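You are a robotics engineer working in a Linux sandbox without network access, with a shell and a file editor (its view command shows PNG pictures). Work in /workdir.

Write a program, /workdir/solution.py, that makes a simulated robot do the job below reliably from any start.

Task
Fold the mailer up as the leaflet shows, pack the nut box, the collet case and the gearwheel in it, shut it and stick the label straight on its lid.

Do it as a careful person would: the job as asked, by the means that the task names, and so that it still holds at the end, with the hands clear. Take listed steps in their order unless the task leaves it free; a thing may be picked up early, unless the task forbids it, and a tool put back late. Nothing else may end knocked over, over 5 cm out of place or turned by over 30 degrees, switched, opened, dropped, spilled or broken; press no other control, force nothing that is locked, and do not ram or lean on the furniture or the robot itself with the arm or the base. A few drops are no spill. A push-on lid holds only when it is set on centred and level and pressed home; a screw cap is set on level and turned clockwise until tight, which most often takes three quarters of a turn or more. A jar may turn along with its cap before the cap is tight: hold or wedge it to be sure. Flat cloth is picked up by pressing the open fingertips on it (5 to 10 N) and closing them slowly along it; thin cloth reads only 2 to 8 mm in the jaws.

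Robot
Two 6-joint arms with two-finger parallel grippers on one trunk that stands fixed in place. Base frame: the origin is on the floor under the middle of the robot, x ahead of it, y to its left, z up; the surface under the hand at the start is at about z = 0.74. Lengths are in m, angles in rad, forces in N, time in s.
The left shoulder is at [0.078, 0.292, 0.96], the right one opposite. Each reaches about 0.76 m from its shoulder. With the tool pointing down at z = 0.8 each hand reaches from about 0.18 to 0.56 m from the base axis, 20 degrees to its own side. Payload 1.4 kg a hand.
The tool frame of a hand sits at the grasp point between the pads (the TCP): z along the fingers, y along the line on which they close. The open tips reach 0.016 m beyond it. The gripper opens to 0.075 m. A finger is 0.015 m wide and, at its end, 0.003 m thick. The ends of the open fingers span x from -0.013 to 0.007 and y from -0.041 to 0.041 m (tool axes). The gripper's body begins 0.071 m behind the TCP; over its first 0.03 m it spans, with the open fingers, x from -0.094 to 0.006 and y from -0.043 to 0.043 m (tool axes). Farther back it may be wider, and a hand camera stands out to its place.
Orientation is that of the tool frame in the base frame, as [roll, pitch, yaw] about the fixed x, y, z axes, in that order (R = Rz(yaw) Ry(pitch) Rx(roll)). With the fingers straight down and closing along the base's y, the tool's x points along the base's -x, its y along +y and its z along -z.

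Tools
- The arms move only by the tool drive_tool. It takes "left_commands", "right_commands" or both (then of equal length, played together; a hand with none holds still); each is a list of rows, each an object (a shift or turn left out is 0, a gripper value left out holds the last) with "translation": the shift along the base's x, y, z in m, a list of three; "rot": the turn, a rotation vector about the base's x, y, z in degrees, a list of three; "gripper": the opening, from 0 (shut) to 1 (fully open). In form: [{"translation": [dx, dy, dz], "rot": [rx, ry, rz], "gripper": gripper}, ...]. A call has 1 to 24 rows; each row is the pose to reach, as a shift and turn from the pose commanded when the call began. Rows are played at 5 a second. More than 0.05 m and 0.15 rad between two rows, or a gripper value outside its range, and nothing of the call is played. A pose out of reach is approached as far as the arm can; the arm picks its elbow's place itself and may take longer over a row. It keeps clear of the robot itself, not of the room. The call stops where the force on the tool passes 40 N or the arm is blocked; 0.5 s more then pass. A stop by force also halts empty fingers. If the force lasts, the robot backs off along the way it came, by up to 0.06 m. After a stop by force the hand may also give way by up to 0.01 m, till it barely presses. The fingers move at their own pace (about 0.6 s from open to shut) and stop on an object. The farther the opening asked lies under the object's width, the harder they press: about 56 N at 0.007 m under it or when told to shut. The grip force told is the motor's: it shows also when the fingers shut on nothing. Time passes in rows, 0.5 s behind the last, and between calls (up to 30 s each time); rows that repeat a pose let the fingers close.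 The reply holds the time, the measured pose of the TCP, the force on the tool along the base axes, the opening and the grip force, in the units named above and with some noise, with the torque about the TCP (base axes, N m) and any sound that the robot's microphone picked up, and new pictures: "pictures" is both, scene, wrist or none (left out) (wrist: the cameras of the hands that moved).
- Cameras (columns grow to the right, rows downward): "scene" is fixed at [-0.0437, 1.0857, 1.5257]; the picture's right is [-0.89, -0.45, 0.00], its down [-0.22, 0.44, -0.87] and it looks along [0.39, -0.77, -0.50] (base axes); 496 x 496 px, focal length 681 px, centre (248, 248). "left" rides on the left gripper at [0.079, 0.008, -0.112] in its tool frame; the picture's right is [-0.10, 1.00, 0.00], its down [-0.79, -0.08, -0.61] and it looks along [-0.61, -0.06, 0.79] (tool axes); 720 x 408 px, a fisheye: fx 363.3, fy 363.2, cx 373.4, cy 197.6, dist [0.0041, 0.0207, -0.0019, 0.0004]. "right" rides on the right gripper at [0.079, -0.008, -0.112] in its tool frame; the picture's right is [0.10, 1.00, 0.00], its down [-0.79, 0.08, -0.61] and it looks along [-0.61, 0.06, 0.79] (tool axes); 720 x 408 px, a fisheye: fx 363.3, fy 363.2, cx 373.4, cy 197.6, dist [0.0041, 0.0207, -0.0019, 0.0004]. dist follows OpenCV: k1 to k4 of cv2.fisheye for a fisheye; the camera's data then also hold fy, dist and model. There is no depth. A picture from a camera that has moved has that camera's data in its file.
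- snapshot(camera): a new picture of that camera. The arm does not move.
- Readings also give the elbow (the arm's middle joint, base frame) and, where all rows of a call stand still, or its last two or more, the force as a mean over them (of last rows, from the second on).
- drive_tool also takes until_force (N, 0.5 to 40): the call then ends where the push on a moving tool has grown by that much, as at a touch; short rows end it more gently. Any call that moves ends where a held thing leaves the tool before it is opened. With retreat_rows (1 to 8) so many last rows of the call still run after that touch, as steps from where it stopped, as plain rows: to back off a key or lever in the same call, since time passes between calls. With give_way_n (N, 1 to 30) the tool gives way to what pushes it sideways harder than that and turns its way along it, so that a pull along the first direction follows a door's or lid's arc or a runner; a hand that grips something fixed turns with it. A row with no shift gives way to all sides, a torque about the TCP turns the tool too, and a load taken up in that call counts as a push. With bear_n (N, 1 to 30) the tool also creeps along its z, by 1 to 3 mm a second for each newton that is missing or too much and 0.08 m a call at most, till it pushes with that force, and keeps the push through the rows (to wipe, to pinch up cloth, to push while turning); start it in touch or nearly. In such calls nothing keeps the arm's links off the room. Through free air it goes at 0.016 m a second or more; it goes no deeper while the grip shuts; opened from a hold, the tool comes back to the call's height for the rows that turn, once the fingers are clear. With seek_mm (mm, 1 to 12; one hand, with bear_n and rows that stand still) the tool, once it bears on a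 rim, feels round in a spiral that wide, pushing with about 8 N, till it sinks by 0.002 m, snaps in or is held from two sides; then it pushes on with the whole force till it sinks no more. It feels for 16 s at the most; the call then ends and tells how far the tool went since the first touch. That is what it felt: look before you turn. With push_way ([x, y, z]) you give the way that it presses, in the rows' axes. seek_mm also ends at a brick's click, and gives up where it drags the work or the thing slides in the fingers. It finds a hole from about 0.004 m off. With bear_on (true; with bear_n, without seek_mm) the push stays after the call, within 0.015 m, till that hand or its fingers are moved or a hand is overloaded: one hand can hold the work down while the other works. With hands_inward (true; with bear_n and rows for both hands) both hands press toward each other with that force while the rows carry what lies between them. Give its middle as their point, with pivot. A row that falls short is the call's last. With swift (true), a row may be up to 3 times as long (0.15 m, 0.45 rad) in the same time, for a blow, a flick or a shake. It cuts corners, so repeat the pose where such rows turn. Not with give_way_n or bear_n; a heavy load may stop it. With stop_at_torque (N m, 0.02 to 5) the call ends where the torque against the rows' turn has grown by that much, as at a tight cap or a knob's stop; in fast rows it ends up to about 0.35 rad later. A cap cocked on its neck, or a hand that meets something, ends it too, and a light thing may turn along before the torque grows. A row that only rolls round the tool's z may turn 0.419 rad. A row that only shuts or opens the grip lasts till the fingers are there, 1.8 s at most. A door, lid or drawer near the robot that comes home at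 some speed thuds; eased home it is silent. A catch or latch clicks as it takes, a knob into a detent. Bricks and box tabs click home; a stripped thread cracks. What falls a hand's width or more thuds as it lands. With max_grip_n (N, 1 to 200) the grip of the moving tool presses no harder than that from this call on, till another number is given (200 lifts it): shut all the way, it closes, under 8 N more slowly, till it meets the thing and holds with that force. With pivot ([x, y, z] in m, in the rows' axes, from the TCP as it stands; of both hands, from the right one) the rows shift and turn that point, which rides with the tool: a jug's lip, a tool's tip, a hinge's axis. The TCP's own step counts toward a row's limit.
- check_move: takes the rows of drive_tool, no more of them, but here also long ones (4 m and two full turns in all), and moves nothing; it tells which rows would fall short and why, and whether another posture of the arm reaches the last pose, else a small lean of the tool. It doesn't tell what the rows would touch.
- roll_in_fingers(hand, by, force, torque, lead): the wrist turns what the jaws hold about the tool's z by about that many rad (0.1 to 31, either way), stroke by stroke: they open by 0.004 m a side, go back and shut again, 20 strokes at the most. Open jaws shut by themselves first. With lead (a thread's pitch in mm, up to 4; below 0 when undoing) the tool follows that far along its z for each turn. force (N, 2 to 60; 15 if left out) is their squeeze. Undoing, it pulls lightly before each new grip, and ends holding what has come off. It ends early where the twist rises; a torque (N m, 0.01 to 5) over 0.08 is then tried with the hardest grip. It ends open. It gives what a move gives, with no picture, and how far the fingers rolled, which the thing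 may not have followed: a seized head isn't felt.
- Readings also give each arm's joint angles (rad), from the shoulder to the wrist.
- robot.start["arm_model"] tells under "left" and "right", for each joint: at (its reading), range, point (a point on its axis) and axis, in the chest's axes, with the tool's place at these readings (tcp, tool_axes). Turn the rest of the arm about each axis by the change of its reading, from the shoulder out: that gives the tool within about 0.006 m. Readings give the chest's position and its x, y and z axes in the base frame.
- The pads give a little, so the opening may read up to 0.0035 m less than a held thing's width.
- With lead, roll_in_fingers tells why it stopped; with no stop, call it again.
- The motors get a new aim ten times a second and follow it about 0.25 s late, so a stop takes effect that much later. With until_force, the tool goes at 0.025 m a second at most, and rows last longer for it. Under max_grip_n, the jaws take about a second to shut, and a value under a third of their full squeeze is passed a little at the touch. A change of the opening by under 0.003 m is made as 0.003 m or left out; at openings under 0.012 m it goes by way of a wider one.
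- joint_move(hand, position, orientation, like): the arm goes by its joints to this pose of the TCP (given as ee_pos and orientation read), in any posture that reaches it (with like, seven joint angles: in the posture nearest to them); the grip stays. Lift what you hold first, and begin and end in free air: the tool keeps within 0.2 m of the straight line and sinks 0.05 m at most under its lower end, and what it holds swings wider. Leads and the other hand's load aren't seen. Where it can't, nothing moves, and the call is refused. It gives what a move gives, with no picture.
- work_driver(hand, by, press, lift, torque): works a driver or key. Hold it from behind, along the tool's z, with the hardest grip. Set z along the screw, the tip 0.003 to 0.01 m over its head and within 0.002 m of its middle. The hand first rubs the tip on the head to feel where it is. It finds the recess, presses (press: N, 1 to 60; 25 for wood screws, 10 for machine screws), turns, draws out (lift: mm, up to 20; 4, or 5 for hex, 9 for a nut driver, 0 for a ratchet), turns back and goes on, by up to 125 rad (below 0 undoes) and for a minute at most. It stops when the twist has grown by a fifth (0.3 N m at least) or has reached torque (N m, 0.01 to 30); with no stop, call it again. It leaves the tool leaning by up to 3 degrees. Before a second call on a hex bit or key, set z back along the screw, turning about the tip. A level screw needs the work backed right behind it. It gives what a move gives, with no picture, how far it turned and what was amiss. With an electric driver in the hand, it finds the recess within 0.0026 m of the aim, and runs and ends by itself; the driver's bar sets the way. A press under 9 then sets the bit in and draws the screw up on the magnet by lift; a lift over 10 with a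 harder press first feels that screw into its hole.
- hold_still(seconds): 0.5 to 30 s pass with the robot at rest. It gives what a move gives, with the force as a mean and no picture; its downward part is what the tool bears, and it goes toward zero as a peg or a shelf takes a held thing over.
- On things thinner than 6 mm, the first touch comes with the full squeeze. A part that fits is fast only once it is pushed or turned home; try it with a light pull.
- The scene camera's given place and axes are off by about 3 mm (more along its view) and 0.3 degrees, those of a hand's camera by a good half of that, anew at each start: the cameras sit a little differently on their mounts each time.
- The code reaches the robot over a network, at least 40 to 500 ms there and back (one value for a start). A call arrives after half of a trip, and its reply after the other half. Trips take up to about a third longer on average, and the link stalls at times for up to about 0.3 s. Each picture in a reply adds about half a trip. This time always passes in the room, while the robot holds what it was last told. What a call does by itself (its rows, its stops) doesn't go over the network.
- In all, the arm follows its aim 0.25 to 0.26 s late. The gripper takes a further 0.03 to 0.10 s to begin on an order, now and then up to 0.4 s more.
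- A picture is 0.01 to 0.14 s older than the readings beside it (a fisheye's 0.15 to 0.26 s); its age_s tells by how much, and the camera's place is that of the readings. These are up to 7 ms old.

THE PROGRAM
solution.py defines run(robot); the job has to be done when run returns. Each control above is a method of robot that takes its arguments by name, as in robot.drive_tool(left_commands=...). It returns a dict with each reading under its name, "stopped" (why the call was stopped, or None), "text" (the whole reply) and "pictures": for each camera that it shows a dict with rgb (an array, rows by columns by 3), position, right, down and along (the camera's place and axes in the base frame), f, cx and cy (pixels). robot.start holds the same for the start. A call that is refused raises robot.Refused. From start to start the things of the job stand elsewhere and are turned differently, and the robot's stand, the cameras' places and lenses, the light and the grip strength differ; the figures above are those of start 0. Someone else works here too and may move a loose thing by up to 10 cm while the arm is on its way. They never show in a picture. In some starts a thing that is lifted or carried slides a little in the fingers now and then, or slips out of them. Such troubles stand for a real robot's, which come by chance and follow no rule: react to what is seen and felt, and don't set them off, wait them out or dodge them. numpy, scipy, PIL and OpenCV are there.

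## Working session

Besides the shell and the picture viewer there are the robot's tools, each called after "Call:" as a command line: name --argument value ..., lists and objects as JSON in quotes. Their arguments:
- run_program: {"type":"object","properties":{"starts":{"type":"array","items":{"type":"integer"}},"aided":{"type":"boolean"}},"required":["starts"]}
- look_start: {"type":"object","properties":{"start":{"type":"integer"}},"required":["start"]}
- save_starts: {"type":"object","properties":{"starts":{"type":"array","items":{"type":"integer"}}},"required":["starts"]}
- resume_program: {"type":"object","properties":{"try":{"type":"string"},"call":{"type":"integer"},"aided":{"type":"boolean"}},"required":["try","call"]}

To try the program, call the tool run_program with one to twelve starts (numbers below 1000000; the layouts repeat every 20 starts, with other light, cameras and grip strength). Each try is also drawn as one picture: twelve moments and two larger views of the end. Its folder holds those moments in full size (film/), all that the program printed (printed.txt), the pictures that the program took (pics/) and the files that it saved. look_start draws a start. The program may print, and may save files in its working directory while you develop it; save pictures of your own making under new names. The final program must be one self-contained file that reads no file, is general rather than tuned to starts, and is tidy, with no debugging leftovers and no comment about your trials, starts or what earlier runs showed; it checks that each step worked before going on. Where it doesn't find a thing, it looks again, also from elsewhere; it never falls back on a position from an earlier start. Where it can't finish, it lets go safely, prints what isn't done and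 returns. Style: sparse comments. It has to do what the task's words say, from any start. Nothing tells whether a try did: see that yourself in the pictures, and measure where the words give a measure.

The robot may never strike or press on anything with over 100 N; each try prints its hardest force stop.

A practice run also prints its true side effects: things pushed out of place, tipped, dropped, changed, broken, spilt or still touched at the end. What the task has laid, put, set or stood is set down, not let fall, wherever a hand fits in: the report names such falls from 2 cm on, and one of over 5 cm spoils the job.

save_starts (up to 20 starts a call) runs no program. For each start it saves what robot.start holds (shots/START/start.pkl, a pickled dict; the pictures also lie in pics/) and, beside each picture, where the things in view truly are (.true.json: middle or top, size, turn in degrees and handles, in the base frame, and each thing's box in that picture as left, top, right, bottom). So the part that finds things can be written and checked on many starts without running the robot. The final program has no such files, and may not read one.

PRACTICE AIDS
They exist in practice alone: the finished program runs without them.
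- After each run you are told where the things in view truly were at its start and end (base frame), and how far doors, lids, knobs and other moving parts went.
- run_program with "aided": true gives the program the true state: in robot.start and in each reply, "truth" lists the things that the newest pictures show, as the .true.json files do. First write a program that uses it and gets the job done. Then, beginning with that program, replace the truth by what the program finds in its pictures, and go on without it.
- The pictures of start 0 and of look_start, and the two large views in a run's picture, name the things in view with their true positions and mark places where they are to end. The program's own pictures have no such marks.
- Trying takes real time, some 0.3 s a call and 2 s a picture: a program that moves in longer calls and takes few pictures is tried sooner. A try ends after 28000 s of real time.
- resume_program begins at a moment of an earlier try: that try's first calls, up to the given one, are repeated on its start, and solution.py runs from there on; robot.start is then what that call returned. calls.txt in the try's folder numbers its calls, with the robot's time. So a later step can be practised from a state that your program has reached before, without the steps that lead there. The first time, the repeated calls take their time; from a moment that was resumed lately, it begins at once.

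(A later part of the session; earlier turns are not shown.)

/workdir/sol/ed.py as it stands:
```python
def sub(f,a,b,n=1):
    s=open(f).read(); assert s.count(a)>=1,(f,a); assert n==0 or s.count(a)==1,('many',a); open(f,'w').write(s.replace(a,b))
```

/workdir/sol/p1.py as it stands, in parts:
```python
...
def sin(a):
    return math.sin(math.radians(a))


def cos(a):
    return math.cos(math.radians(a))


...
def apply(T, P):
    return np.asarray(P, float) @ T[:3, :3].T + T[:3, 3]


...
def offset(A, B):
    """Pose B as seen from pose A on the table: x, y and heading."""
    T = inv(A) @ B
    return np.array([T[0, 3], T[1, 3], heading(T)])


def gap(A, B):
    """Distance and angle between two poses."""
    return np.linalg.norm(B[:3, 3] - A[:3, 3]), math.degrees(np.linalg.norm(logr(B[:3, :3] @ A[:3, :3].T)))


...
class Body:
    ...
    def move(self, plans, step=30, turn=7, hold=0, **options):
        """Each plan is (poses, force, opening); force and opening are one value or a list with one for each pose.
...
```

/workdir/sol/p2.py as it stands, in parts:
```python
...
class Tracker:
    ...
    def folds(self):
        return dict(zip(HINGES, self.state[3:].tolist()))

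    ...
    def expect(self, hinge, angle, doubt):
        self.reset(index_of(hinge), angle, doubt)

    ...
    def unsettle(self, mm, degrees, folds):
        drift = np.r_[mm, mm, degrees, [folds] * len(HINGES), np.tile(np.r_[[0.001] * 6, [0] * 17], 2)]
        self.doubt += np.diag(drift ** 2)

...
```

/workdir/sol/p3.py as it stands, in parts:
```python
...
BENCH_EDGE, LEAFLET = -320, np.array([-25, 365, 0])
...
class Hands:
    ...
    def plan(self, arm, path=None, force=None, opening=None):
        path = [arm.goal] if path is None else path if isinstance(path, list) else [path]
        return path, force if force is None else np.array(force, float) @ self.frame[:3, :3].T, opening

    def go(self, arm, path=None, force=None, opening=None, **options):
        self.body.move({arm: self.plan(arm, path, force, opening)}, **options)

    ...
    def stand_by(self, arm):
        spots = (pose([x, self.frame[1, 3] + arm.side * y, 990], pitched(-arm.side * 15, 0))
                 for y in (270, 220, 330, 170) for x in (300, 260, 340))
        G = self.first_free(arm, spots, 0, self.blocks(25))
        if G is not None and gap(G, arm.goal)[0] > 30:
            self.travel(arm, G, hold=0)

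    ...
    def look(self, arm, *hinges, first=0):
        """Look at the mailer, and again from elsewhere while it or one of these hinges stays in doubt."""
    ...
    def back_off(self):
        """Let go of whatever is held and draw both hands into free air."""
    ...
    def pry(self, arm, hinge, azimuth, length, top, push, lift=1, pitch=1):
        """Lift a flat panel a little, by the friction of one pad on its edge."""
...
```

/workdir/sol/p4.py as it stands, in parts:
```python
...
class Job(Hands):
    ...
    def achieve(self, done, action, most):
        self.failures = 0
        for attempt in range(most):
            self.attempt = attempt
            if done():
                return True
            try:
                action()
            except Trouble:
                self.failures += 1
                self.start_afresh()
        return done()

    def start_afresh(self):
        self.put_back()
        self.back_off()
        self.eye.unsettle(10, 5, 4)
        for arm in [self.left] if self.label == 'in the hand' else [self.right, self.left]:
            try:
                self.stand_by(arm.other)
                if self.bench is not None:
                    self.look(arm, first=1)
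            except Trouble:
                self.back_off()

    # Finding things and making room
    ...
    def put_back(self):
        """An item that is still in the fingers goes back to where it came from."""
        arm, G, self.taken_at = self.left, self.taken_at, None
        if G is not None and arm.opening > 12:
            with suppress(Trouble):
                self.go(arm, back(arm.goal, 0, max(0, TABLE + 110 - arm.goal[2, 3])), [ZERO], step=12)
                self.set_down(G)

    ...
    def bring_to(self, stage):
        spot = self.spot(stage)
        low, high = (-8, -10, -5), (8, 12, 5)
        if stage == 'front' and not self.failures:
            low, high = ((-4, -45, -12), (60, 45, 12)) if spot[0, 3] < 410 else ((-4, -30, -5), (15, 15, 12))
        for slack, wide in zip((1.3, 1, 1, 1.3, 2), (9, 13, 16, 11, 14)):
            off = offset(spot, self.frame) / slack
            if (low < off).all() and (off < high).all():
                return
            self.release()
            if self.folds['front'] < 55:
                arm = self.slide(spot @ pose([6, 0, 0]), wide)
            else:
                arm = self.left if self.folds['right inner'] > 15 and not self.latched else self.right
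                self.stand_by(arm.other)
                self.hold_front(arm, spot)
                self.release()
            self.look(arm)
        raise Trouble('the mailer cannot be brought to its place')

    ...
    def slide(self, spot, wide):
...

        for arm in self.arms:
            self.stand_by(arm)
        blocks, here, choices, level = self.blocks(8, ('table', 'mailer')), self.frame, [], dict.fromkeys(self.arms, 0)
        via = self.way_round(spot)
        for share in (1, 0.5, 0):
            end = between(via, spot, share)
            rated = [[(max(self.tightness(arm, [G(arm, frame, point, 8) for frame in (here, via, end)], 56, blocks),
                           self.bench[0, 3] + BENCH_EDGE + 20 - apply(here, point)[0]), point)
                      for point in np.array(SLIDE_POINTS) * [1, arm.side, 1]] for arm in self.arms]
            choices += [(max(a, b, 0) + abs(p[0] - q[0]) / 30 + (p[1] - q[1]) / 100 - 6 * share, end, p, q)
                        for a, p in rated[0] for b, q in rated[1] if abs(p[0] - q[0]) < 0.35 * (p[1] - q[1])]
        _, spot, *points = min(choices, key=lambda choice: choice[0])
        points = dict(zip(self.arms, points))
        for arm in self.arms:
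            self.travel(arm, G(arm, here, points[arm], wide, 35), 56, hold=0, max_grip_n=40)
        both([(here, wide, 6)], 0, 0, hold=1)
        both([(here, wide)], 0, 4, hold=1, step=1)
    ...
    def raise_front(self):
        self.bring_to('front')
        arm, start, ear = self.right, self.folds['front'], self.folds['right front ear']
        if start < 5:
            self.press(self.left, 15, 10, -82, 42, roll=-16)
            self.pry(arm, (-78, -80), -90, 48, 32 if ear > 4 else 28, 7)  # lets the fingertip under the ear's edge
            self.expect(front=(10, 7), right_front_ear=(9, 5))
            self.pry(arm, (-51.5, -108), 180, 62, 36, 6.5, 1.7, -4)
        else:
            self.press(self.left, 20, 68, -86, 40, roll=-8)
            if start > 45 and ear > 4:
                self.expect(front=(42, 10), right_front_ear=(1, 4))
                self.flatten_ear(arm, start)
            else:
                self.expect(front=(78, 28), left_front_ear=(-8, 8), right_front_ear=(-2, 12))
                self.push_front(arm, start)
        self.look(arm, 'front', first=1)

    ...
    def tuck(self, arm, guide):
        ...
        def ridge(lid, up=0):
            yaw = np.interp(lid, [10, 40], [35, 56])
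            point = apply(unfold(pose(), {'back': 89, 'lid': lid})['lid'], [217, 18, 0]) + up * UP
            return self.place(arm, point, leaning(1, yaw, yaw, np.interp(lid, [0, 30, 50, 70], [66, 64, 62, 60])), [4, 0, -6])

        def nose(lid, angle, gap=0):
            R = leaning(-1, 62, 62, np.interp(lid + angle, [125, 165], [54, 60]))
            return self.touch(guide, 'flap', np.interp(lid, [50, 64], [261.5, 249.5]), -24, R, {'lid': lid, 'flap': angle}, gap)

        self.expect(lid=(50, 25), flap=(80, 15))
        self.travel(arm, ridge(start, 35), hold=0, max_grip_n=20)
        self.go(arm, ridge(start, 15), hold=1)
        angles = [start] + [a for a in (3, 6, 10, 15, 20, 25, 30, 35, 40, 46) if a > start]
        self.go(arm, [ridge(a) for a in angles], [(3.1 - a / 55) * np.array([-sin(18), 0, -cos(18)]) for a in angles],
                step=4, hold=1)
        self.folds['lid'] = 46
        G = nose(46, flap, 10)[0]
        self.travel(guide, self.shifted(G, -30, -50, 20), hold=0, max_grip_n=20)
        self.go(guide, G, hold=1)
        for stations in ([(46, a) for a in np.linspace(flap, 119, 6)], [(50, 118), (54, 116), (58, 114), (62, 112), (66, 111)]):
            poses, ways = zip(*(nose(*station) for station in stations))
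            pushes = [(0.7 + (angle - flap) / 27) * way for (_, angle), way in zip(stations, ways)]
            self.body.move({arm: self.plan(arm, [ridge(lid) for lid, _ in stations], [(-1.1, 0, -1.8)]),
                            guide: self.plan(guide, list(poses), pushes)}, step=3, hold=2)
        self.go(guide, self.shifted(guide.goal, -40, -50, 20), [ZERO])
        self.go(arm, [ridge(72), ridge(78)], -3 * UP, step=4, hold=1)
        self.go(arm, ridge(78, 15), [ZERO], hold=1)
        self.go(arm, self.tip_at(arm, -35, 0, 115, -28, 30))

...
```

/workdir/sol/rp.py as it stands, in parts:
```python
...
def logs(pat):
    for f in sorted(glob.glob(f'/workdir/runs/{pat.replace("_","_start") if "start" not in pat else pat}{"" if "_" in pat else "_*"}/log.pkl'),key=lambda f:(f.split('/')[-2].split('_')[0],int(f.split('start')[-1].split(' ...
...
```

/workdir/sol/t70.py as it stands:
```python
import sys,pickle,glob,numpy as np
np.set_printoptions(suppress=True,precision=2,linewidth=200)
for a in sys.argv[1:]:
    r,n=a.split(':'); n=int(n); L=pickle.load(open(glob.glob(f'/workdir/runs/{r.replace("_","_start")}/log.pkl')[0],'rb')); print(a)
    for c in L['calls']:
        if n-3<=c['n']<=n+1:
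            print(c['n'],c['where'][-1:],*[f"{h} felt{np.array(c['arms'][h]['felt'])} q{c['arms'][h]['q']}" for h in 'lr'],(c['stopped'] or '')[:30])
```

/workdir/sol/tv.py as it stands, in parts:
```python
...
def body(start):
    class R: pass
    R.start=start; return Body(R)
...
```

```bash
cd /workdir/sol; export OMP_NUM_THREADS=1 OPENBLAS_NUM_THREADS=1; python3 rp.py 132_205 c 316 408 | sed 's/._inject:2142//; s/ o0 *$//' | grep -v "travel\|join" | cut -c1-175; python3 rp.py 132_205 S 316 408
```

```text
== 132_start205 NOT DONE folding the right side t2031
316 812 latch:1795._inject:2150  l(-9,54,9) lag(-34,30,-37) z46.0 f(0,0,-20) o0 r(-24,-82,71) lag(7,-8,-24) z95.5 f(0,0,-4) o20  
317 812 snap M(-2,3,-1,3) Ri126 Rt40 back84 Lbe-8 front82 Rw14 
318 818 back_off:1098  r(-31,-74,95) lag(0,-0,0) z95.5 f(0,0,0) o32  
319 820 back_off:1099  r(-61,-76,159) lag(0,-2,1) z157.9 f(0,0,0) o32  
320 821 back_off:1098  l(25,24,46) lag(-0,-0,0) z45.9 f(0,0,0)
321 823 back_off:1099  l(22,57,106) lag(-2,0,1) z105.6 f(0,0,0)
322 824 back_off:1098  l(22,57,106) lag(-2,0,1) z105.5 f(0,0,0)
323 826 back_off:1099  l(22,57,166) lag(-1,0,3) z163.1 f(0,0,0)
330 842 snap:1022 snap M(-67,-134,43,14) Rt38 Ri126 Rw-4 back82 front82 lid-6 Lbe-8 
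332 848 snap:1022 snap M(-101,-68,5,27) Rt38 Ri127 Rw6 back82 front82 Lbe-8 
334 852 snap:1022 snap M(-97,-122,-0,23) Rt56 Ri122 Rw6 back82 front82 Lbe-8 
336 856 snap:1022 snap M(-151,-91,30,15) Rt60 Ri120 Rw6 back82 front82 Lbe-8 
337 858 back_off:1098  r(-90,-150,132) lag(-2,-1,-0) z132.7 f(0,0,0) o41  
338 860 back_off:1099  r(-100,-157,206) lag(-0,1,1) z204.4 f(0,0,0) o41  
341 869 snap:1022 snap M(-137,-58,5,71) Rt27 Rfe80 Ri86 Lo-4 Ro52 Lbe-3 
343 874 snap:1022 snap M(-137,-58,5,71) Lo-4 Lbe-3 Rt27 Rfe80 front81 Ri86 Ro52 
345 878 snap:1022 snap M(-137,-58,5,71) Rt27 Rfe80 Lo-4 Ri86 Ro52 Lbe-3 
348 886 snap:1022 snap M(-137,-58,5,71) Rt27 Rfe80 front81 Ri86 Ro52 Lo-4 Rbe84 
351 896 snap:1022 snap M(-137,-58,5,71) Lo-4 Lbe-3 Rt27 Rfe80 front81 Ri86 Ro52 
353 903 press:1109  l(-8,55,16) lag(1,-2,1) z14.2 f(0,0,0)
354 905 press:1113  l(-8,55,9) lag(1,-3,-1) z9.6 f(0,0,-4)
355 907 press:1114  l(-8,55,9) lag(3,-4,1) z8.0 f(0,0,-19)
358 917 roll_over:1780  r(1,-90,90) lag(-0,2,1) z88.8 f(0,0,0) o72  
359 920 roll_over:1785  r(8,-77,80) lag(2,-0,3) z77.9 f(0,0,-0) o48  
360 922 roll_over:1785  r(8,-40,69) lag(1,-5,-5) z73.2 f(-0,1,-0) o48  
361 925 roll_over:1785  r(8,-46,49) lag(2,-2,-0) z49.1 f(-0,1,-1) o39  
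362 926 roll_over:1785  r(8,-56,37) lag(3,-1,-0) z37.4 f(0,0,-0) o29  
363 927 latch:1793  r(4,-76,40) lag(1,1,2) z38.0 f(0,0,0) o29  
364 929 latch:1794  r(-24,-80,79) lag(6,-10,-22) z100.9 f(0,0,0) o29  
365 932 latch:1795  r(-24,-82,71) lag(10,-12,-26) z96.6 f(0,0,-4) o21  
366 934 latch:1799  r(-24,-82,70) lag(11,-11,-22) z91.7 f(2,-0,-13) o18  
367 936 latch:1800  r(-24,-82,70) lag(11,-11,-22) z91.7 f(2,-0,-13) o10  
368 937 latch:1803  r(-24,-82,70) lag(14,-8,-12) z82.2 f(4,-0,-22) o10  
369 941 latch:1804  r(-24,-82,70) lag(17,-7,-11) z80.9 f(4,-0,-22) o10  
370 942 latch:1799  r(-24,-82,70) lag(15,-11,-17) z87.4 f(2,0,-13) o18  
371 944 latch:1800  r(-24,-82,70) lag(15,-11,-17) z87.3 f(2,0,-13) o11  
372 946 latch:1803  r(-24,-82,70) lag(17,-8,-11) z80.7 f(4,-0,-22) o11  
373 949 latch:1804  r(-24,-82,70) lag(18,-7,-10) z80.3 f(4,-0,-22) o11  
374 951 latch:1803  r(-24,-82,70) lag(18,-7,-9) z79.1 f(5,-0,-25) o11  
375 954 latch:1804  r(-24,-82,70) lag(18,-6,-8) z78.1 f(5,-0,-25) o11  
376 956 latch:1811  r(-24,-82,76) lag(11,-12,-17) z93.5 f(0,0,0) o11  
377 957 latch:1812  r(-24,-82,76) lag(10,-13,-18) z93.7 f(0,0,0) o30  
378 958 latch:1813  r(-51,-82,140) lag(-2,-2,0) z139.4 f(0,0,0) o30  
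379 958 snap M(-120,-56,5,90) Ri86 front79 Rfe80 Rw6 Rt27 Ro51 
380 960 back_off:1098  r(-51,-82,140) lag(-2,-1,1) z139.0 f(0,0,0) o42  
381 962 back_off:1099  r(-81,-82,203) lag(-1,0,3) z199.7 f(0,0,0) o42  
382 964 back_off:1098  l(-8,55,9) lag(1,-1,-2) z10.3 f(0,0,0)
383 966 back_off:1099  l(-8,83,74) lag(3,1,3) z70.5 f(0,0,0)
388 980 snap:1022 snap M(-121,-56,5,89) Rfe80 Rt27 Ri86 Ro51 front79 Rw6 
390 986 snap:1022 snap M(-121,-56,5,89) Rfe80 front79 Ri86 Ro51 Rw6 Lo-4 
392 991 snap:1022 snap M(-121,-56,5,89) Rfe80 Rt27 Ro51 Ri86 front79 Rw6 
394 995 snap:1022 snap M(-121,-56,5,89) Rfe80 Ro51 front79 Rt27 Ri86 Rw6 Lo-4 
397 1006 snap:1022 snap M(-121,-56,5,89) Rfe80 Lo-4 Rt27 Ro51 Ri86 
399 1012 snap:1022 snap M(-121,-56,5,89) Lo-4 front79 Rfe80 Rt27 Ro51 
401 1015 snap:1022 snap M(-121,-56,5,89) Lo-4 Rfe80 Rt27 Ro51 Ri86 
404 1024 snap:1022 snap M(-121,-56,5,89) front79 Rfe80 Rt27 Ro51 Ri86 Lo-4 
407 1034 snap:1022 snap M(-121,-56,5,89) Lo-4 Rfe80 front79 Rt27 Ro51 
== 132_start205 NOT DONE folding the right side t2031
130 n330r FAIL 0.16 (67,134,-43) Rt 15/38 Ri 92/126 Ro 55/90 Rfe 80/90 Rw 16/-4 lid 0/-6 Lbe -2/-8; n332r FAIL 0.17 (101,68,-5) Rt 15/38 Ri 92/127 Ro 55/90 Rfe 80/90 Rw 16/6 Lbe -2/-8; n334r FAIL 0.32 (97,122,0) Rt 15/56 Ri 92/122 Ro 55/90 Rfe 80/90 Rw 16/6 Lbe -2/-8; n336r FAIL 0.35 (151,91,-30) Rt 15/60 Ri 92/120 Ro 55/90 Rfe 80/90 Rw 16/6 Lbe -2/-8; n341l FAIL 0.08 (137,58,-5) Rt 15/27 Ri 92/86 Lo 2/-4; n343l FAIL 0.11 (137,58,-5) Lo 2/-4 Rt 15/27 Ri 92/86; n345l FAIL 0.16 (137,58,-5) Rt 15/27 Lo 2/-4 Ri 92/86; n348l FAIL 0.12 (137,58,-5) Rt 15/27 Ri 92/86 Lo 2/-4; n351l FAIL 0.17 (137,58,-5) Lo 2/-4 Rt 15/27 Ri 92/86; n388r FAIL 0.25 (121,56,-5) Rt 15/27 Ri 92/86 Rw 16/6; n390r FAIL 0.26 (121,56,-5) Ri 92/86 Rw 16/6 Lo 2/-4; n392r FAIL 0.16 (121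,56,-5) Rt 15/27 Ri 92/86 Rw 16/6; n394r FAIL 0.52 (121,56,-5) Rt 15/27 Ri 92/86 Rw 16/6 Lo 2/-4; n397l FAIL 0.15 (121,56,-5) Lo 2/-4 Rt 15/27 Ri 92/86; n399l FAIL 0.26 (121,56,-5) Lo 2/-4 Rt 15/27; n401l FAIL 0.19 (121,56,-5) Lo 2/-4 Rt 15/27 Ri 92/86; n404l FAIL 0.11 (121,56,-5) Rt 15/27 Ri 92/86 Lo 2/-4; n407l 0.62 (56,20,1) Lo 48/-4 front 87/79 Rt -4/27
```

```bash
cd /workdir/sol; export OMP_NUM_THREADS=1 OPENBLAS_NUM_THREADS=1; python3 rp.py 132_203 c 658 756 | sed 's/._inject:2142//; s/ o0 *$//' | grep -v "travel\|join" | sed 's/f(0,0,0)//g; s/ o0//g' | cut -c1-165; python3 rp.py 132_203 S 658 756
```

```text
== 132_start203 NOT DONE shutting the lid t1876
658 1617 snap:1022 snap M(1,-13,-2,0) Lw94 
659 1619 release:1082  l(-55,46,57) lag(-0,1,0) z56.3  o3  
660 1620 release:1084  l(-55,46,57) lag(-0,1,1) z56.2  o32  
661 1621 release:1085  l(-55,80,122) lag(0,-1,2) z119.4  o32  
665 1638 tuck:1936  l(57,18,182) lag(-0,-0,-2) z183.8 
666 1641 tuck:1938._inject:2148  l(-17,18,139) lag(-52,-1,-33) z172.1 f(-1,0,-2)
667 1643 tuck:1938._inject:2150  l(-17,18,139) lag(-53,-2,-35) z174.0 f(-1,0,-2) r(-85,-269,234) lag(-1,-1,2) z232.1 
668 1643 snap M(-0,-14,-2,0) flap72 lid6 Lw94 
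669 1644 back_off:1098  l(36,20,174) lag(-0,-0,-0) z174.1 
670 1646 back_off:1099  l(3,45,222) lag(-0,1,2) z219.2 
676 1660 snap:1022 snap M(-0,-14,-2,0) flap72 Lw94 
679 1669 snap:1022 snap M(0,-16,-2,0) Lw94 flap72 
682 1679 tuck:1936  l(24,18,178) lag(-1,1,-6) z183.7 
683 1683 tuck:1938  l(-17,18,139) lag(-13,6,-23) z161.9 f(-1,0,-2)
686 1696 tuck:1943  r(-58,-24,130) lag(5,2,4) z125.4 
687 1700 tuck:1947  l(-17,18,139) lag(-7,6,-18) z156.8 f(-1,-0,-2) r(-30,-24,98) lag(8,3,9) z88.8 f(2,-0,-1)
688 1704 tuck:1947  l(-38,18,110) lag(-13,10,-29) z139.3 f(-1,-0,-2) r(-41,-24,80) lag(5,5,6) z74.0 f(2,0,-0)
689 1706 tuck:1949  r(-81,-74,100) lag(-2,-1,1) z98.5 
690 1707 tuck:1950  l(-45,18,91) lag(-0,-2,0) z90.1 f(0,0,-3)
691 1708 tuck:1951  l(-45,18,106) lag(-3,2,-4) z109.4 
692 1710 tuck:1952._inject:2148  l(-35,-0,120) lag(-6,2,3) z116.5 
693 1711 tuck:1952._inject:2150  l(-35,-0,120) lag(-9,3,1) z118.4  r(-81,-74,100) lag(-1,-1,2) z97.7 
694 1711 snap M(6,-17,2,0) flap67 lid63 Lw94 
695 1712 back_off:1098  l(-26,-3,118) lag(0,0,-0) z118.4 
696 1714 back_off:1099  l(-50,20,179) lag(1,-1,3) z176.2 
704 1737 snap:1022 snap M(6,-17,2,0) flap67 lid44 Lw94 
707 1746 snap:1022 snap M(1,-16,-2,0) Lw94 flap67 lid44 
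710 1754 tuck:1936  l(-14,18,157) lag(0,1,-1) z158.0 
711 1756 tuck:1938  l(-17,18,139) lag(6,-4,10) z128.8 f(-1,-0,-2)
714 1768 tuck:1943  r(-71,-24,130) lag(2,1,-1) z130.7 
715 1773 tuck:1947  l(-17,18,139) lag(5,-4,9) z129.5 f(-1,0,-2) r(-38,-24,90) lag(-0,1,-4) z93.8 f(3,0,-1)
716 1777 tuck:1947  l(-38,18,110) lag(-15,1,-17) z127.5 f(-1,0,-2) r(-48,-24,71) lag(-11,-4,-16) z87.0 f(2,0,-0)
717 1778 tuck:1949  r(-88,-74,91) lag(-1,-1,2) z89.5 
718 1780 tuck:1950  l(-45,18,91) lag(0,-2,1) z89.9 f(0,0,-3)
719 1781 tuck:1951  l(-45,18,106) lag(-3,1,-3) z108.2 
720 1783 tuck:1952  l(-35,0,120) lag(1,1,-2) z121.5 
721 1784 press_lid:1956  l(-35,0,100) lag(3,-0,-4) z104.5 
722 1787 press_lid:1957  l(-35,0,72) lag(14,-6,10) z62.1 f(0,0,-3)
723 1788 press_lid:1960  l(-35,0,72) lag(28,-28,35) z37.9 f(0,0,-10)
724 1788 wait:328 snap M(12,-13,2,0) Lw94 lid67 
725 1795 wait:328 hold  
726 1796 press_lid:1963  l(-35,0,108) lag(7,-4,6) z101.6 
729 1805 snap:1022 snap M(21,-19,6,0) Lw94 lid38 
731 1810 snap:1022 snap M(1,-16,-1,0) Lw94 lid38 
735 1823 tuck:1936  l(-5,18,164) lag(2,1,-3) z167.3 
736 1826 tuck:1938  l(-17,18,139) lag(5,-7,11) z128.1 f(-1,0,-2)
739 1836 tuck:1943  r(-64,-24,112) lag(2,-1,-1) z112.7 
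740 1840 tuck:1947  l(-17,18,139) lag(6,-6,11) z127.7 f(-1,0,-2) r(-37,-24,91) lag(0,1,0) z90.6 f(2,-0,-0)
741 1844 tuck:1947  l(-38,18,110) lag(6,-2,5) z104.9 f(-1,0,-2) r(-47,-24,72) lag(-4,1,-5) z76.5 f(1,0,-0)
742 1845 tuck:1949  r(-87,-74,92) lag(1,-1,1) z91.2 
743 1847 tuck:1950  l(-45,18,91) lag(8,-7,12) z79.0 f(0,0,-3)
744 1848 tuck:1951  l(-45,18,106) lag(4,-1,3) z102.5 
745 1850 tuck:1952  l(-35,0,120) lag(-1,-0,-0) z120.0 
746 1851 press_lid:1956  l(-35,0,100) lag(1,0,-4) z104.0 
747 1854 press_lid:1957  l(-35,0,72) lag(10,-5,8) z64.2 f(0,0,-3)
748 1855 press_lid:1960  l(-35,0,72) lag(23,-29,36) z36.2 f(0,0,-10)
749 1855 wait:328 snap M(17,-13,1,0) flap86 Lw94 lid67 
750 1862 wait:328 hold  
751 1863 press_lid:1963  l(-35,0,108) lag(5,-4,6) z101.7 
754 1872 snap:1022 snap M(25,-16,5,0) flap86 Lw94 lid39 
756 1876 snap:1022 snap M(3,-18,-2,0) flap85 Lw94 lid39 
== 132_start203 NOT DONE shutting the lid t1876
63 n658r 0.93 (0,14,2) ; n676r 0.70 (-0,16,2) flap 80/72 lid 19/2; n679l 0.83 (-2,15,2) flap 80/72 lid 19/2; n704r 0.85 (-1,16,2) ; n707l 0.81 (-2,15,1) ; n729r 0.90 (-1,16,1) ; n731r 0.86 (-2,15,2) ; n754r 0.81 (-3,17,2) lid 86/39; n756r 0.87 (-2,17,2) 
```

```bash
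cd /workdir/sol; export OMP_NUM_THREADS=1 OPENBLAS_NUM_THREADS=1; python3 rp.py 132_202 c 101 106 | sed 's/._inject:2142//' | cut -c1-200; python3 t70.py 132_202:105 132_210:395 | cut -c1-200; python3 rp.py 132_210 c 388 396 | sed 's/._inject:2142//' | cut -c1-200;  python3 rp.py 132_210 c 583 587 | sed 's/._inject:2142//' | cut -c1-250; cat > t75.py <<'E'
from rp import *
X=[]
for name,L in logs('12[1259]'):
    prev=None
    for c in L['calls']:
        if c['where'] and c['where'][-1].startswith('press_lid') and c['moved']:
            a=c['arms'][c['moved'][0]]
            if abs(a['force'][2]+3)<0.1: X.append([c['where'][-2].startswith('shut'),*((apply(a['goal'],a['contact'])-apply(a['pose'],a['contact']))@c['frame'][:3,:3])])
X=np.array(X)
for k in (0,1): Y=X[X[:,0]==k]; print(k,len(Y),np.percentile(np.hypot(Y[:,1],Y[:,2]),[50,90,99,100]),np.percentile(Y[:,3],[0,1,50,99,100]))
E
python3 t75.py; python3 rv.py 132_202:106
```

```text
== 132_start202 finished t2259
101 250 press:1113  l(20,68,9) lag(1,-4,-0) z9.3 f(0,0,-4) o1  
102 252 press:1114  l(20,68,9) lag(4,-8,5) z4.2 f(0,0,-20) o1  
103 257 travel:1012  r(-129,-48,46) lag(-25,16,-22) z68.5 f(0,0,0) o60  
104 259 travel:1012  r(-129,-48,46) lag(-1,0,-1) z47.1 f(0,0,0) o60  
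105 261 push_front:1597  r(-127,-48,13) lag(1,1,-3) z15.8 f(0,0,-2) o60  stopped in row 7 (right hand): the force on the tool passed its limit at 40 N (the readings are from after the stop); the comma
106 261 snap M(13,3,1,0) front12 Rfe10 
132_202:105
102 ['_inject:2142'] l felt[ 0.5  0.1 19.7] q[ 0.76  0.85  1.62  0.18  1.01 -0.62] r felt[-0.7  0.5 -0.4] q[-0.21 -0.03  2.04  0.99  1.23 -1.31] 
103 ['_inject:2142'] l felt[ 0.1  0.9 20.4] q[ 0.76  0.85  1.62  0.18  1.01 -0.63] r felt[ 1.2 -0.9 -0.8] q[ 0.19 -0.1   2.63  0.34  1.18 -1.26] 
104 ['_inject:2142'] l felt[ 0.1  0.1 19.9] q[ 0.76  0.85  1.62  0.18  1.01 -0.63] r felt[ 1.6  0.1 -1. ] q[ 0.29 -0.12  2.77  0.18  1.17 -1.25] 
105 ['_inject:2142'] l felt[ 0.4  0.4 -0.2] q[ 0.75  0.84  1.62  0.16  0.99 -0.62] r felt[0.1 0.7 0.3] q[ 0.29  0.05  2.82 -0.05  1.17 -1.25] stopped in row 7 (right hand):
106 ['_inject:2142'] l feltNone q[ 0.75  0.84  1.62  0.16  0.99 -0.62] r feltNone q[ 0.29  0.05  2.82 -0.05  1.17 -1.25] 
132_210:395
392 ['_inject:2142'] l felt[-0.7  0.5 20.5] q[ 0.32  0.5   2.25  0.15  0.97 -1.2 ] r felt[-5.1 -1.3 17.7] q[ 0.9   0.61  2.03 -0.09  2.12  0.73] 
393 ['_inject:2142'] l felt[-0.9  0.3 21.8] q[ 0.32  0.5   2.25  0.15  0.97 -1.2 ] r felt[-4.6 -2.2 15.7] q[ 0.9   0.61  2.03 -0.08  2.13  0.74] 
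394 ['_inject:2142'] l felt[-0.7  0.4 19.8] q[ 0.32  0.5   2.25  0.15  0.97 -1.2 ] r felt[-7.8 -2.3 24.4] q[ 0.9   0.62  2.03 -0.08  2.12  0.74] 
395 ['_inject:2142'] l felt[ 0.1 -0.3  1. ] q[ 0.32  0.49  2.25  0.14  0.94 -1.2 ] r felt[-1.2 -0.2  1.2] q[ 0.91  0.6   2.04 -0.11  2.14  0.74] stopped in row 7 (left hand): 
396 ['_inject:2142'] l feltNone q[ 0.32  0.49  2.25  0.14  0.94 -1.2 ] r feltNone q[ 0.91  0.6   2.04 -0.11  2.14  0.74] 
== 132_start210 finished t2608
388 1055 latch:1793  r(4,-76,40) lag(-1,-2,1) z38.8 f(0,0,0) o30  
389 1057 latch:1794  r(-24,-80,79) lag(2,-5,-5) z84.4 f(0,0,0) o30  
390 1060 latch:1795  r(-24,-82,71) lag(2,-2,-9) z80.5 f(0,0,-4) o21  stopped in row 7 (right hand): the held thing left the tool; the commanded pose is now the measured one
391 1062 latch:1795  l(-8,55,8) lag(2,-5,1) z7.0 f(0,0,-17) o0 r(-24,-82,71) lag(2,-2,-5) z76.4 f(0,0,-4) o21  
392 1064 latch:1799  r(-24,-82,70) lag(3,0,-4) z73.9 f(2,-0,-13) o17  
393 1066 latch:1800  r(-24,-82,70) lag(2,3,-3) z73.2 f(2,-0,-13) o8  
394 1067 latch:1803  r(-24,-82,70) lag(3,3,-2) z71.6 f(4,-0,-22) o8  
395 1069 latch:1804  r(-24,-82,70) lag(2,0,-6) z76.1 f(4,-0,-22) o10  stopped in row 7 (left hand): the force on the tool passed its limit at 40 N (the readings are from after the stop); the commanded
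396 1069 snap M(7,8,1,0) Ri119 Lfe-7 front85 back84 
== 132_start210 finished t2608
583 1567 travel:1012  l(-50,130,172) lag(1,-1,4) z167.7 f(0,0,0) o0  
584 1567 snap:1022 snap M(18,9,0,0)  
585 1569 release:1082  r(-38,-80,68) lag(-6,-0,-5) z73.2 f(0,0,0) o9  
586 1571 release:1084  r(-38,-80,68) lag(-6,-0,-6) z74.3 f(0,0,0) o32  
587 1571 snap M(10,4,3,0) Rw6 
0 274 [ 8.6  9.9 13.2 18.9] [-6.3 -4.   2.7  6.   9.9]
1 91 [ 7.5  9.8 12.  13.4] [-4.5  1.2  4.9 13.2 15.1]
```

View /workdir/v/a.png

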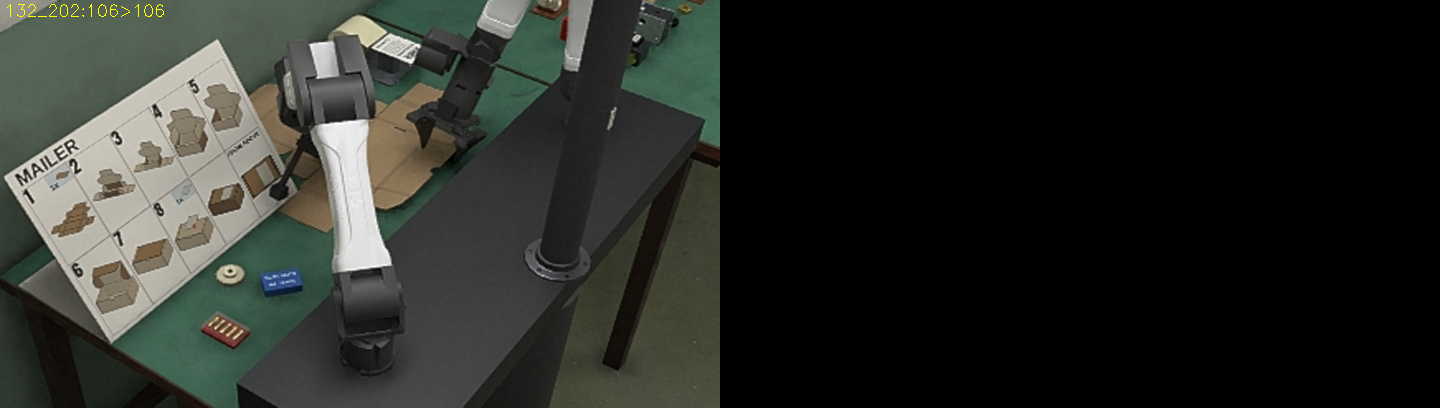

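```bash
cd /workdir/sol; export OMP_NUM_THREADS=1 OPENBLAS_NUM_THREADS=1; cat > t76.py <<'E'
from rp import *
import collections
W=collections.defaultdict(list)
for pat in ('12[1259]','132'):
  for name,L in logs(pat):
    for c in L['calls']:
        for h in c['moved']:
            q=c['arms'][h]['q']
            if q[2]>2.76: W[h+' '+'.'.join([x.split(':')[0] for x in c['where'] if 'inject' not in x][-2:])].append([*q,np.linalg.norm(c['arms'][h]['felt']-(-c['arms'][h]['force'])),bool(c['stopped'])])
np.set_printoptions(precision=2)
for k,X in sorted(W.items(),key=lambda kv:-max(x[2] for x in kv[1])):
    X=np.array(X); print(k,len(X),X[X[:,2].argmax(),:6],'maxfelt',X[:,6].max().round(1),X[X[:,6].argmax(),:6] if X[:,6].max()>7 else '')
E
python3 t76.py | head -24
```

```text
r shut_lid.tuck 70 [ 0.22 -0.14  2.94 -0.51  0.86 -0.5 ] maxfelt 3.7 
l bring_to.hold_front 5 [ 0.43 -0.11  2.92 -0.21  0.89 -0.92] maxfelt 1.4 
l hold_front.pinch 5 [ 0.43 -0.11  2.92 -0.21  0.89 -0.92] maxfelt 1.7 
l start_afresh.back_off 11 [ 0.43 -0.11  2.92 -0.21  0.89 -0.92] maxfelt 2.1 
r hold_front.pinch 25 [ 0.31 -0.12  2.91 -0.16  0.87 -1.15] maxfelt 3.1 
r bring_to.hold_front 61 [ 0.31 -0.12  2.9  -0.16  0.87 -1.15] maxfelt 4.7 
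r bring_to.release 42 [ 0.29 -0.09  2.9  -0.07  0.83 -1.18] maxfelt 3.7 
l pack.pick 42 [ 0.05  0.12  2.84 -0.17  0.99 -1.07] maxfelt 6.2 
r raise_front.push_front 9 [ 0.29  0.06  2.83 -0.05  1.16 -1.24] maxfelt 8.8 [ 0.29  0.06  2.83 -0.05  1.16 -1.24]
r hold_front.travel 6 [ 0.49 -0.36  2.82  0.03  0.9  -0.96] maxfelt 3.1 
r start_afresh.back_off 2 [ 0.29  0.05  2.82 -0.06  1.18 -1.25] maxfelt 0.6 
l hold_front.travel 8 [ 0.36 -0.4   2.81  0.25  0.84 -1.01] maxfelt 2.6 
r tuck.travel 1 [ 0.26 -0.43  2.79 -0.01  0.88 -0.58] maxfelt 2.1 
r raise_front.pry 13 [ 0.52  0.13  2.78  0.04  1.69 -1.03] maxfelt 6.4 
r push_front.travel 4 [ 0.29 -0.13  2.78  0.18  1.17 -1.26] maxfelt 1.9 
r stick_label.lay_label 1 [ 0.04  0.4   2.77 -1.04  0.57  1.1 ] maxfelt 3.2 
l pick.travel 2 [ 0.18 -0.11  2.77  0.04  1.1  -0.79] maxfelt 1.6 
```

```bash
cd /workdir/sol; export OMP_NUM_THREADS=1 OPENBLAS_NUM_THREADS=1; python3 rp.py 129_97 a 2 2; python3 rp.py 129_97 c 90 160 | grep "push_front\|snap" | grep -v travel | cut -c1-150;  python3 rp.py 132_206 c 236 252 | sed 's/._inject:2142//' | grep -v travel | cut -c1-150
```

```text
== 129_start97 NOT DONE folding the right back ear in t1263
2@53 front11^28 Rfe10^26 | 2@113 front84^142 Rfe-1
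97 282 pry:1168.wait:328 snap M(0,4,1,0) Rfe26 
107 306 pry:1168.wait:328 snap M(0,4,1,0) Rfe25 front28 
113 322 look:1051.snap:1022 snap M(0,4,1,0) front11 Rfe10 
122 345 raise_front:1573.push_front:1593  r(-127,-48,11) lag(4,3,-3) z14.4 f(0,0,-2) o60  
123 346 raise_front:1573.push_front:1594  r(-115,-48,11) lag(11,4,-3) z14.1 f(5,1,-1) o61  
124 350 raise_front:1573.push_front:1596  r(-65,-48,64) lag(13,8,3) z60.2 f(3,1,-1) o60  
129 356 overfold:1153.wait:328 snap M(9,1,6,0) Lfe-14 front142 Rfe-14 
131 368 raise_front:1573.push_front:1599  r(-71,-48,48) lag(-1,1,2) z46.2 f(0,0,0) o60  
132 370 raise_front:1573.push_front:1600  r(-71,-48,118) lag(-1,0,1) z117.3 f(0,0,0) o60  
134 375 look:1051.snap:1022 snap M(9,1,6,0) front84 
149 417 look:1051.snap:1022 snap M(3,1,1,0) front83 
== 132_start206 NOT DONE raising the front wall t2034
238 587 press:1109  l(20,68,16) lag(-1,-1,-2) z18.0 f(0,0,0) o0  
239 588 press:1113  l(20,68,9) lag(1,-4,-1) z9.6 f(0,0,-4) o0  
240 590 press:1114  l(20,68,9) lag(2,-7,4) z4.6 f(0,0,-20) o0  
243 600 push_front:1597  r(-128,-48,6) lag(4,3,-1) z7.2 f(0,0,-2) o60  
244 601 push_front:1598  r(-116,-48,6) lag(-1,1,-4) z10.5 f(5,1,-1) o60  
245 605 push_front:1600  r(-65,-48,64) lag(-25,-6,-8) z72.0 f(3,1,-1) o60  
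246 607 follow:1142  r(-8,-48,28) lag(-17,3,-0) z28.5 f(3,-0,-3) o60  
247 607 wait:328 snap M(13,2,6,0) Rfe27 
248 615 wait:328 hold  
249 617 push_front:1603  r(-71,-48,48) lag(1,1,2) z46.5 f(0,0,0) o60  
250 618 push_front:1604  r(-71,-48,118) lag(0,1,1) z117.3 f(0,0,0) o60  
252 622 snap:1022 snap M(13,2,6,0) front11 Rfe27 
```

```bash
cd /workdir/sol; export OMP_NUM_THREADS=1 OPENBLAS_NUM_THREADS=1; cat > t77.py <<'E'
from rp import *
X=[]
for pat in ('12[1259]',):
  for name,L in logs(pat):
    C=L['calls']; n=0
    for i,c in enumerate(C):
        w=[x.split(':')[0] for x in c['where'] if 'inject' not in x]
        if w and w[-1]=='slide' and len(c['moved'])==2 and abs(c['arms']['l']['force'][2]+2.5)<.01 and not c['stopped']:
            if C[i+1]['arms']['l']['force'][2]<-2: continue
            lag={h:(apply(a['goal'],a['contact'])-apply(a['pose'],a['contact']))[:2] for h,a in c['arms'].items()}
            spot=[k for k in C[i:] if k['frame'] is not c['frame'] and gap(k['frame'],c['frame'])[0]>0.01][0]['frame']
            e=[e for e in L['sees'] if e['n']>c['n']][0]; n+=1
            X.append([*offset(c['frame'],spot),*(lag['l']+lag['r'])/2,(lag['l']-lag['r'])[0],*offset(spot,e['frame'])])
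    print(n,end=' ')
X=np.array(X); print(len(X)); np.set_printoptions(precision=2)
for k,nm in((6,'x'),(7,'y'),(8,'yaw')):
    A=np.c_[np.ones(len(X)),X[:,3:6]]; b,*_=np.linalg.lstsq(A,X[:,k],rcond=None); print(nm,X[:,k].mean().round(1),X[:,k].std().round(1),b,(X[:,k]-A@b).std().round(1))
print(X[:,3:6].mean(0),X[:,3:6].std(0))
E
python3 t77.py
```

```text
2 0 0 1 1 1 1 0 2 1 1 2 2 1 3 1 0 0 2 2 1 7 1 0 1 3 0 1 0 1 3 1 1 1 1 1 2 2 0 0 1 0 3 0 1 2 2 0 59
x -6.6 8.7 [-1.73 -0.54 -0.25  0.09] 7.0
y -2.3 7.9 [-1.    0.04 -0.47  0.15] 6.5
yaw -0.3 3.9 [ 0.71 -0.08  0.07  0.12] 3.1
[ 7.3   1.83 -4.7 ] [ 6.77  6.18 18.53]
```

```bash
cd /workdir/sol; export OMP_NUM_THREADS=1 OPENBLAS_NUM_THREADS=1; python3 - <<'E'
from ed import sub
sub('p4.py',"if stage == 'front' and not self.failures:","if stage == 'front' and self.failures % 3 < 2:")
sub('p4.py','''                           self.bench[0, 3] + BENCH_EDGE + 20 - apply(here, point)[0]), point)
''','''                           self.bench[0, 3] + BENCH_EDGE + 20 - apply(here, point)[0],
                           (point[0] < -50) * (self.folds['front'] + self.folds[arm.name + ' front ear'] - 8)), point)
''')
sub('p4.py','''            self.pry(arm, (-78, -80), -90, 48, 32 if ear > 4 else 28, 7)  # lets the fingertip under the ear's edge
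            self.expect(front=(10, 7), right_front_ear=(9, 5))
''','''            if ear < 5 or self.attempt % 3 == 2:
                self.pry(arm, (-78, -80), -90, 48, 28, 7)  # lets the fingertip under the ear's edge
            self.expect(front=(10, 7), right_front_ear=(12, 9))
''')
sub('p4.py','''        self.put_back()
        self.back_off()
        self.eye.unsettle(10, 5, 4)
        for arm in [self.left] if self.label == 'in the hand' else [self.right, self.left]:
            try:
                self.stand_by(arm.other)
                if self.bench is not None:
                    self.look(arm, first=1)
            except Trouble:
                self.back_off()
''','''        """Draw back and see how the mailer stands, with more and more doubt about what was believed."""
        self.put_back()
        self.back_off()
        for doubt in (1, 2, 4):
            self.eye.unsettle(10 * doubt, 5 * doubt, 4 * doubt)
            seen = False
            for arm in [self.left] if self.label == 'in the hand' else [self.right, self.left]:
                try:
                    self.stand_by(arm.other)
                    if self.bench is not None:
                        self.look(arm, first=1)
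                    seen = True
                except Trouble:
                    self.back_off()
            if seen:
                return True
        return False
''')
sub('p4.py','''                self.failures += 1
                self.start_afresh()
        return done()''','''                self.failures += 1
                if not self.start_afresh():
                    return False
        return done()''')
sub('p4.py','''        self.expect(lid=(50, 25), flap=(80, 15))
''','''        def firm(lid):
            """A lid that has been creased before is slack near its rest."""
            return np.clip((lid - start) / 22, np.clip(1 - start / 12, 0.2, 1), 1)

        self.expect(lid=(50, 25), flap=(80, 15))
''')
sub('p4.py','''        self.go(arm, [ridge(a) for a in angles], [(3.1 - a / 55) * np.array([-sin(18), 0, -cos(18)]) for a in angles],
                step=4, hold=1)
''','''        pulls = [firm(a) * (3.1 - a / 55) * np.array([-sin(18), 0, -cos(18)]) for a in angles]
        self.go(arm, [ridge(a) for a in angles], pulls, step=4, hold=1)
''')
sub('p4.py','''            self.body.move({arm: self.plan(arm, [ridge(lid) for lid, _ in stations], [(-1.1, 0, -1.8)]),
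''','''            pulls = [firm(lid) * np.array([-1.1, 0, -1.8]) for lid, _ in stations]
            self.body.move({arm: self.plan(arm, [ridge(lid) for lid, _ in stations], pulls),
''')
E
./mk TMAX=4500 FIX=0 LAST=16 cp=132_203:707; python3 rp.py 129_99 c 560 720 | grep "tuck" | grep -v travel | cut -c1-150
```

```text
resume 132_start203 at call 707 shutting the lid
612 1665 shut_lid:1910.tuck:1932  l(59,18,182) lag(1,0,-2) z183.7 f(0,0,0) o0  
613 1671 shut_lid:1910.tuck:1934  l(-17,18,139) lag(-31,-0,-28) z166.7 f(-1,0,-2) o0  
614 1674 shut_lid:1910.tuck:1934  l(-17,18,139) lag(-3,3,-10) z148.9 f(-1,0,-2) o0  
617 1686 shut_lid:1910.tuck:1939  r(-65,-24,129) lag(0,0,0) z128.7 f(0,0,0) o0  
618 1691 shut_lid:1910.tuck:1943  l(-17,18,139) lag(2,2,-5) z143.2 f(-1,-0,-2) o0 r(-34,-24,94) lag(-3,1,-2) z95.9 f(2,-0,-1) o0  
619 1696 shut_lid:1910.tuck:1943  l(-38,18,110) lag(-4,3,-12) z121.9 f(-1,-0,-2) o0 r(-44,-24,75) lag(-0,1,1) z73.9 f(2,0,-0) o0  
620 1697 shut_lid:1910.tuck:1945  r(-84,-74,95) lag(-1,-0,1) z94.0 f(0,0,0) o0  
621 1699 shut_lid:1910.tuck:1946  l(-45,18,91) lag(-0,-3,2) z88.4 f(0,0,-3) o0  
622 1700 shut_lid:1910.tuck:1947  l(-45,18,106) lag(1,-3,5) z100.2 f(0,0,0) o0  
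623 1702 shut_lid:1910.tuck:1948  l(-35,0,120) lag(-0,-1,-1) z120.9 f(0,0,0) o0  
```

Call:
resume_program --try "132_start203" --call 707 --aided true

```text
start 203: the program ran to its end; ended at 1943 s after 74 calls; force stops 0; side effects: spares box flap is still touched; picture: runs/133_start203/film.png
truly, at the start (base frame, m): mailer middle [0.411, -0.057, 0.741], turned -88.0 degrees; nut box middle [0.427, 0.218, 0.748], turned 173.0 degrees; mailer inside top [0.415, -0.056, 0.743], turned -88.0 degrees; collet case middle [0.338, 0.32, 0.748], turned -30.0 degrees; gearwheel middle [0.333, 0.399, 0.748], turned -42.0 degrees; label middle [0.51, -0.28, 0.806], turned -90.0 degrees; red gear guard middle [0.29, -0.584, 0.765], turned -90.0 degrees; mailer left inner wall middle [0.405, 0.13, 0.741], turned to -0.0 degrees (shut 90.0, open 0.0); motor module middle [0.19, -0.581, 0.766], turned -90.0 degrees; mailer left wall top middle [0.406, 0.095, 0.741], turned to -0.0 degrees (shut 90.0, open 0.0); mailer left front ear middle [0.325, 0.044, 0.741], turned to -0.0 degrees (shut 90.0, open 0.0); leaflet middle [0.585, 0.304, 0.873], turned -89.0 degrees; mailer left outer wall middle [0.407, 0.059, 0.741], turned to -0.0 degrees (shut 90.0, open 0.0); spindle gear middle [0.4, -0.643, 0.767], turned 0.0 degrees; mailer right inner wall middle [0.416, -0.243, 0.741], turned to -0.0 degrees (shut 90.0, open 0.0); headstock middle [0.22, -0.675, 0.776], turned -90.0 degrees
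truly, at the end (base frame, m): mailer middle [0.445, -0.084, 0.741], turned -73.0 degrees; nut box middle [0.432, -0.059, 0.751], turned -160.0 degrees; collet case middle [0.447, -0.112, 0.751], turned 13.0 degrees; gearwheel middle [0.435, -0.061, 0.768], turned 37.0 degrees; label middle [0.51, -0.28, 0.806], turned -90.0 degrees; mailer tuck flap middle [0.413, -0.094, 0.866], turned to 89.6 degrees (shut 90.0, open 0.0); mailer front wall middle [0.396, -0.099, 0.774], turned to 90.1 degrees (shut 90.0, open 0.0); mailer left lid wing middle [0.426, -0.016, 0.83], turned to 93.9 degrees (shut 90.0, open 0.0); mailer lid middle [0.465, -0.078, 0.845], turned to 39.0 degrees (shut 90.0, open 0.0); mailer left wall top middle [0.422, -0.008, 0.807], turned to 88.8 degrees (shut 90.0, open 0.0); mailer right lid wing middle [0.468, -0.152, 0.83], turned to 90.5 degrees (shut 90.0, open 0.0); mailer left inner wall middle [0.423, -0.011, 0.775], turned to 90.5 degrees (shut 90.0, open 0.0); mailer left outer wall middle [0.421, -0.004, 0.774], turned to 89.6 degrees (shut 90.0, open 0.0); mailer right wall top middle [0.469, -0.161, 0.807], turned to 88.9 degrees (shut 90.0, open 0.0); mailer right inner wall middle [0.468, -0.157, 0.775], turned to 90.5 degrees (shut 90.0, open 0.0); mailer back wall middle [0.494, -0.069, 0.774], turned to 89.8 degrees (shut 90.0, open 0.0)
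truly, parts that move: mailer left inner wall turns from 90 (shut) to 0 (open) degrees: -0 at the start, -0 to 154.4 on the way, 90.5 at the end; mailer left wall top turns from 90 (shut) to 0 (open) degrees: -0 at the start, -0.1 to 90.4 on the way, 88.8 at the end; mailer left front ear turns from 90 (shut) to 0 (open) degrees: -0 at the start, -19.3 to 139.4 on the way, 89.4 at the end; mailer left outer wall turns from 90 (shut) to 0 (open) degrees: -0 at the start, -0 to 90.4 on the way, 89.6 at the end; mailer right inner wall turns from 90 (shut) to 0 (open) degrees: -0 at the start, -0 to 154.3 on the way, 90.5 at the end; mailer right front ear turns from 90 (shut) to 0 (open) degrees: -0 at the start, -19.3 to 134.4 on the way, 89.4 at the end; mailer right wall top turns from 90 (shut) to 0 (open) degrees: -0 at the start, -0 to 91.8 on the way, 88.9 at the end; mailer right outer wall turns from 90 (shut) to 0 (open) degrees: -0 at the start, -0 to 90.4 on the way, 89.6 at the end
from 132_start203 707
last t1943 troubles 0
```

```bash
cd /workdir/sol; export OMP_NUM_THREADS=1 OPENBLAS_NUM_THREADS=1; python3 rp.py 133_203 a; python3 rp.py 133_203 c 707 735 | grep "tuck\|press_lid\|snap" | grep -v travel | sed 's/f(0,0,0)//g; s/ o0//g'| cut -c1-150; python3 rp.py 133_203 S; ./mk TMAX=4500 FIX=0 LAST=16 cp=132_203:707 "FILM=('tuck',)"
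```

```text
== 133_start203 last t1943
16@707 front89 flap90 Lfe89 Lw94 Li90 Lt89 Lo90 Rfe89 lid32^63 Rw91 Rt89 Ri90 | 16@731 lid34^65 | 16@756 lid39^70 back90
710 1754 shut_lid:1924.tuck:1950  l(-14,18,157) lag(1,1,-1) z157.4   
711 1756 shut_lid:1924.tuck:1953  l(-17,18,139) lag(-1,0,-1) z140.0 f(-0,-0,-0)  
714 1768 shut_lid:1924.tuck:1957  r(-71,-24,130) lag(1,0,-0) z130.2   
715 1773 shut_lid:1924.tuck:1962  l(-17,18,139) lag(-1,0,-1) z139.2 f(-0,0,-0) r(-38,-24,90) lag(-6,3,-4) z94.1 f(3,0,-1)  
716 1777 shut_lid:1924.tuck:1962  l(-38,18,110) lag(-14,4,-20) z129.8 f(-1,0,-2) r(-48,-24,71) lag(-12,-1,-12) z82.9 f(2,0,-0)  
717 1778 shut_lid:1924.tuck:1964  r(-88,-74,91) lag(-1,-1,2) z89.3   
718 1780 shut_lid:1924.tuck:1965  l(-45,18,91) lag(-24,7,-34) z125.0 f(0,0,-3)  
719 1781 shut_lid:1924.tuck:1966  l(-45,18,106) lag(-19,7,-23) z128.8   
720 1783 shut_lid:1924.tuck:1967  l(-35,0,120) lag(1,1,-2) z121.4   
721 1784 shut_lid:1926.press_lid:1971  l(-35,0,100) lag(2,-0,-4) z104.1   
722 1786 shut_lid:1926.press_lid:1972  l(-35,0,72) lag(13,-7,11) z61.5 f(0,0,-3)  
723 1788 shut_lid:1926.press_lid:1975  l(-35,0,72) lag(28,-28,35) z37.8 f(0,0,-10)  
724 1788 press_lid:1976.wait:328 snap M(15,-15,1,0) Lw94 lid63 
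725 1794 press_lid:1976.wait:328 hold  
726 1796 shut_lid:1926.press_lid:1978  l(-35,0,108) lag(5,-5,6) z101.6   
729 1805 look:1051.snap:1022 snap M(21,-21,4,0) Lw94 lid32 
731 1809 look:1051.snap:1022 snap M(2,-16,-1,0) Lw94 lid32 
735 1824 shut_lid:1924.tuck:1950  l(3,18,169) lag(1,-0,-1) z170.1   
== 133_start203 last t1943
6 n729r 0.85 (-2,16,1) ; n731r 0.91 (-2,16,1) ; n754r 0.82 (-3,19,1) ; n756r 0.90 (-2,18,2) ; n779r 0.80 (-4,20,2) lid 86/39; n781r 0.82 (-2,17,2) lid 86/39 back 72/90
resume 132_start203 at call 707 shutting the lid
```

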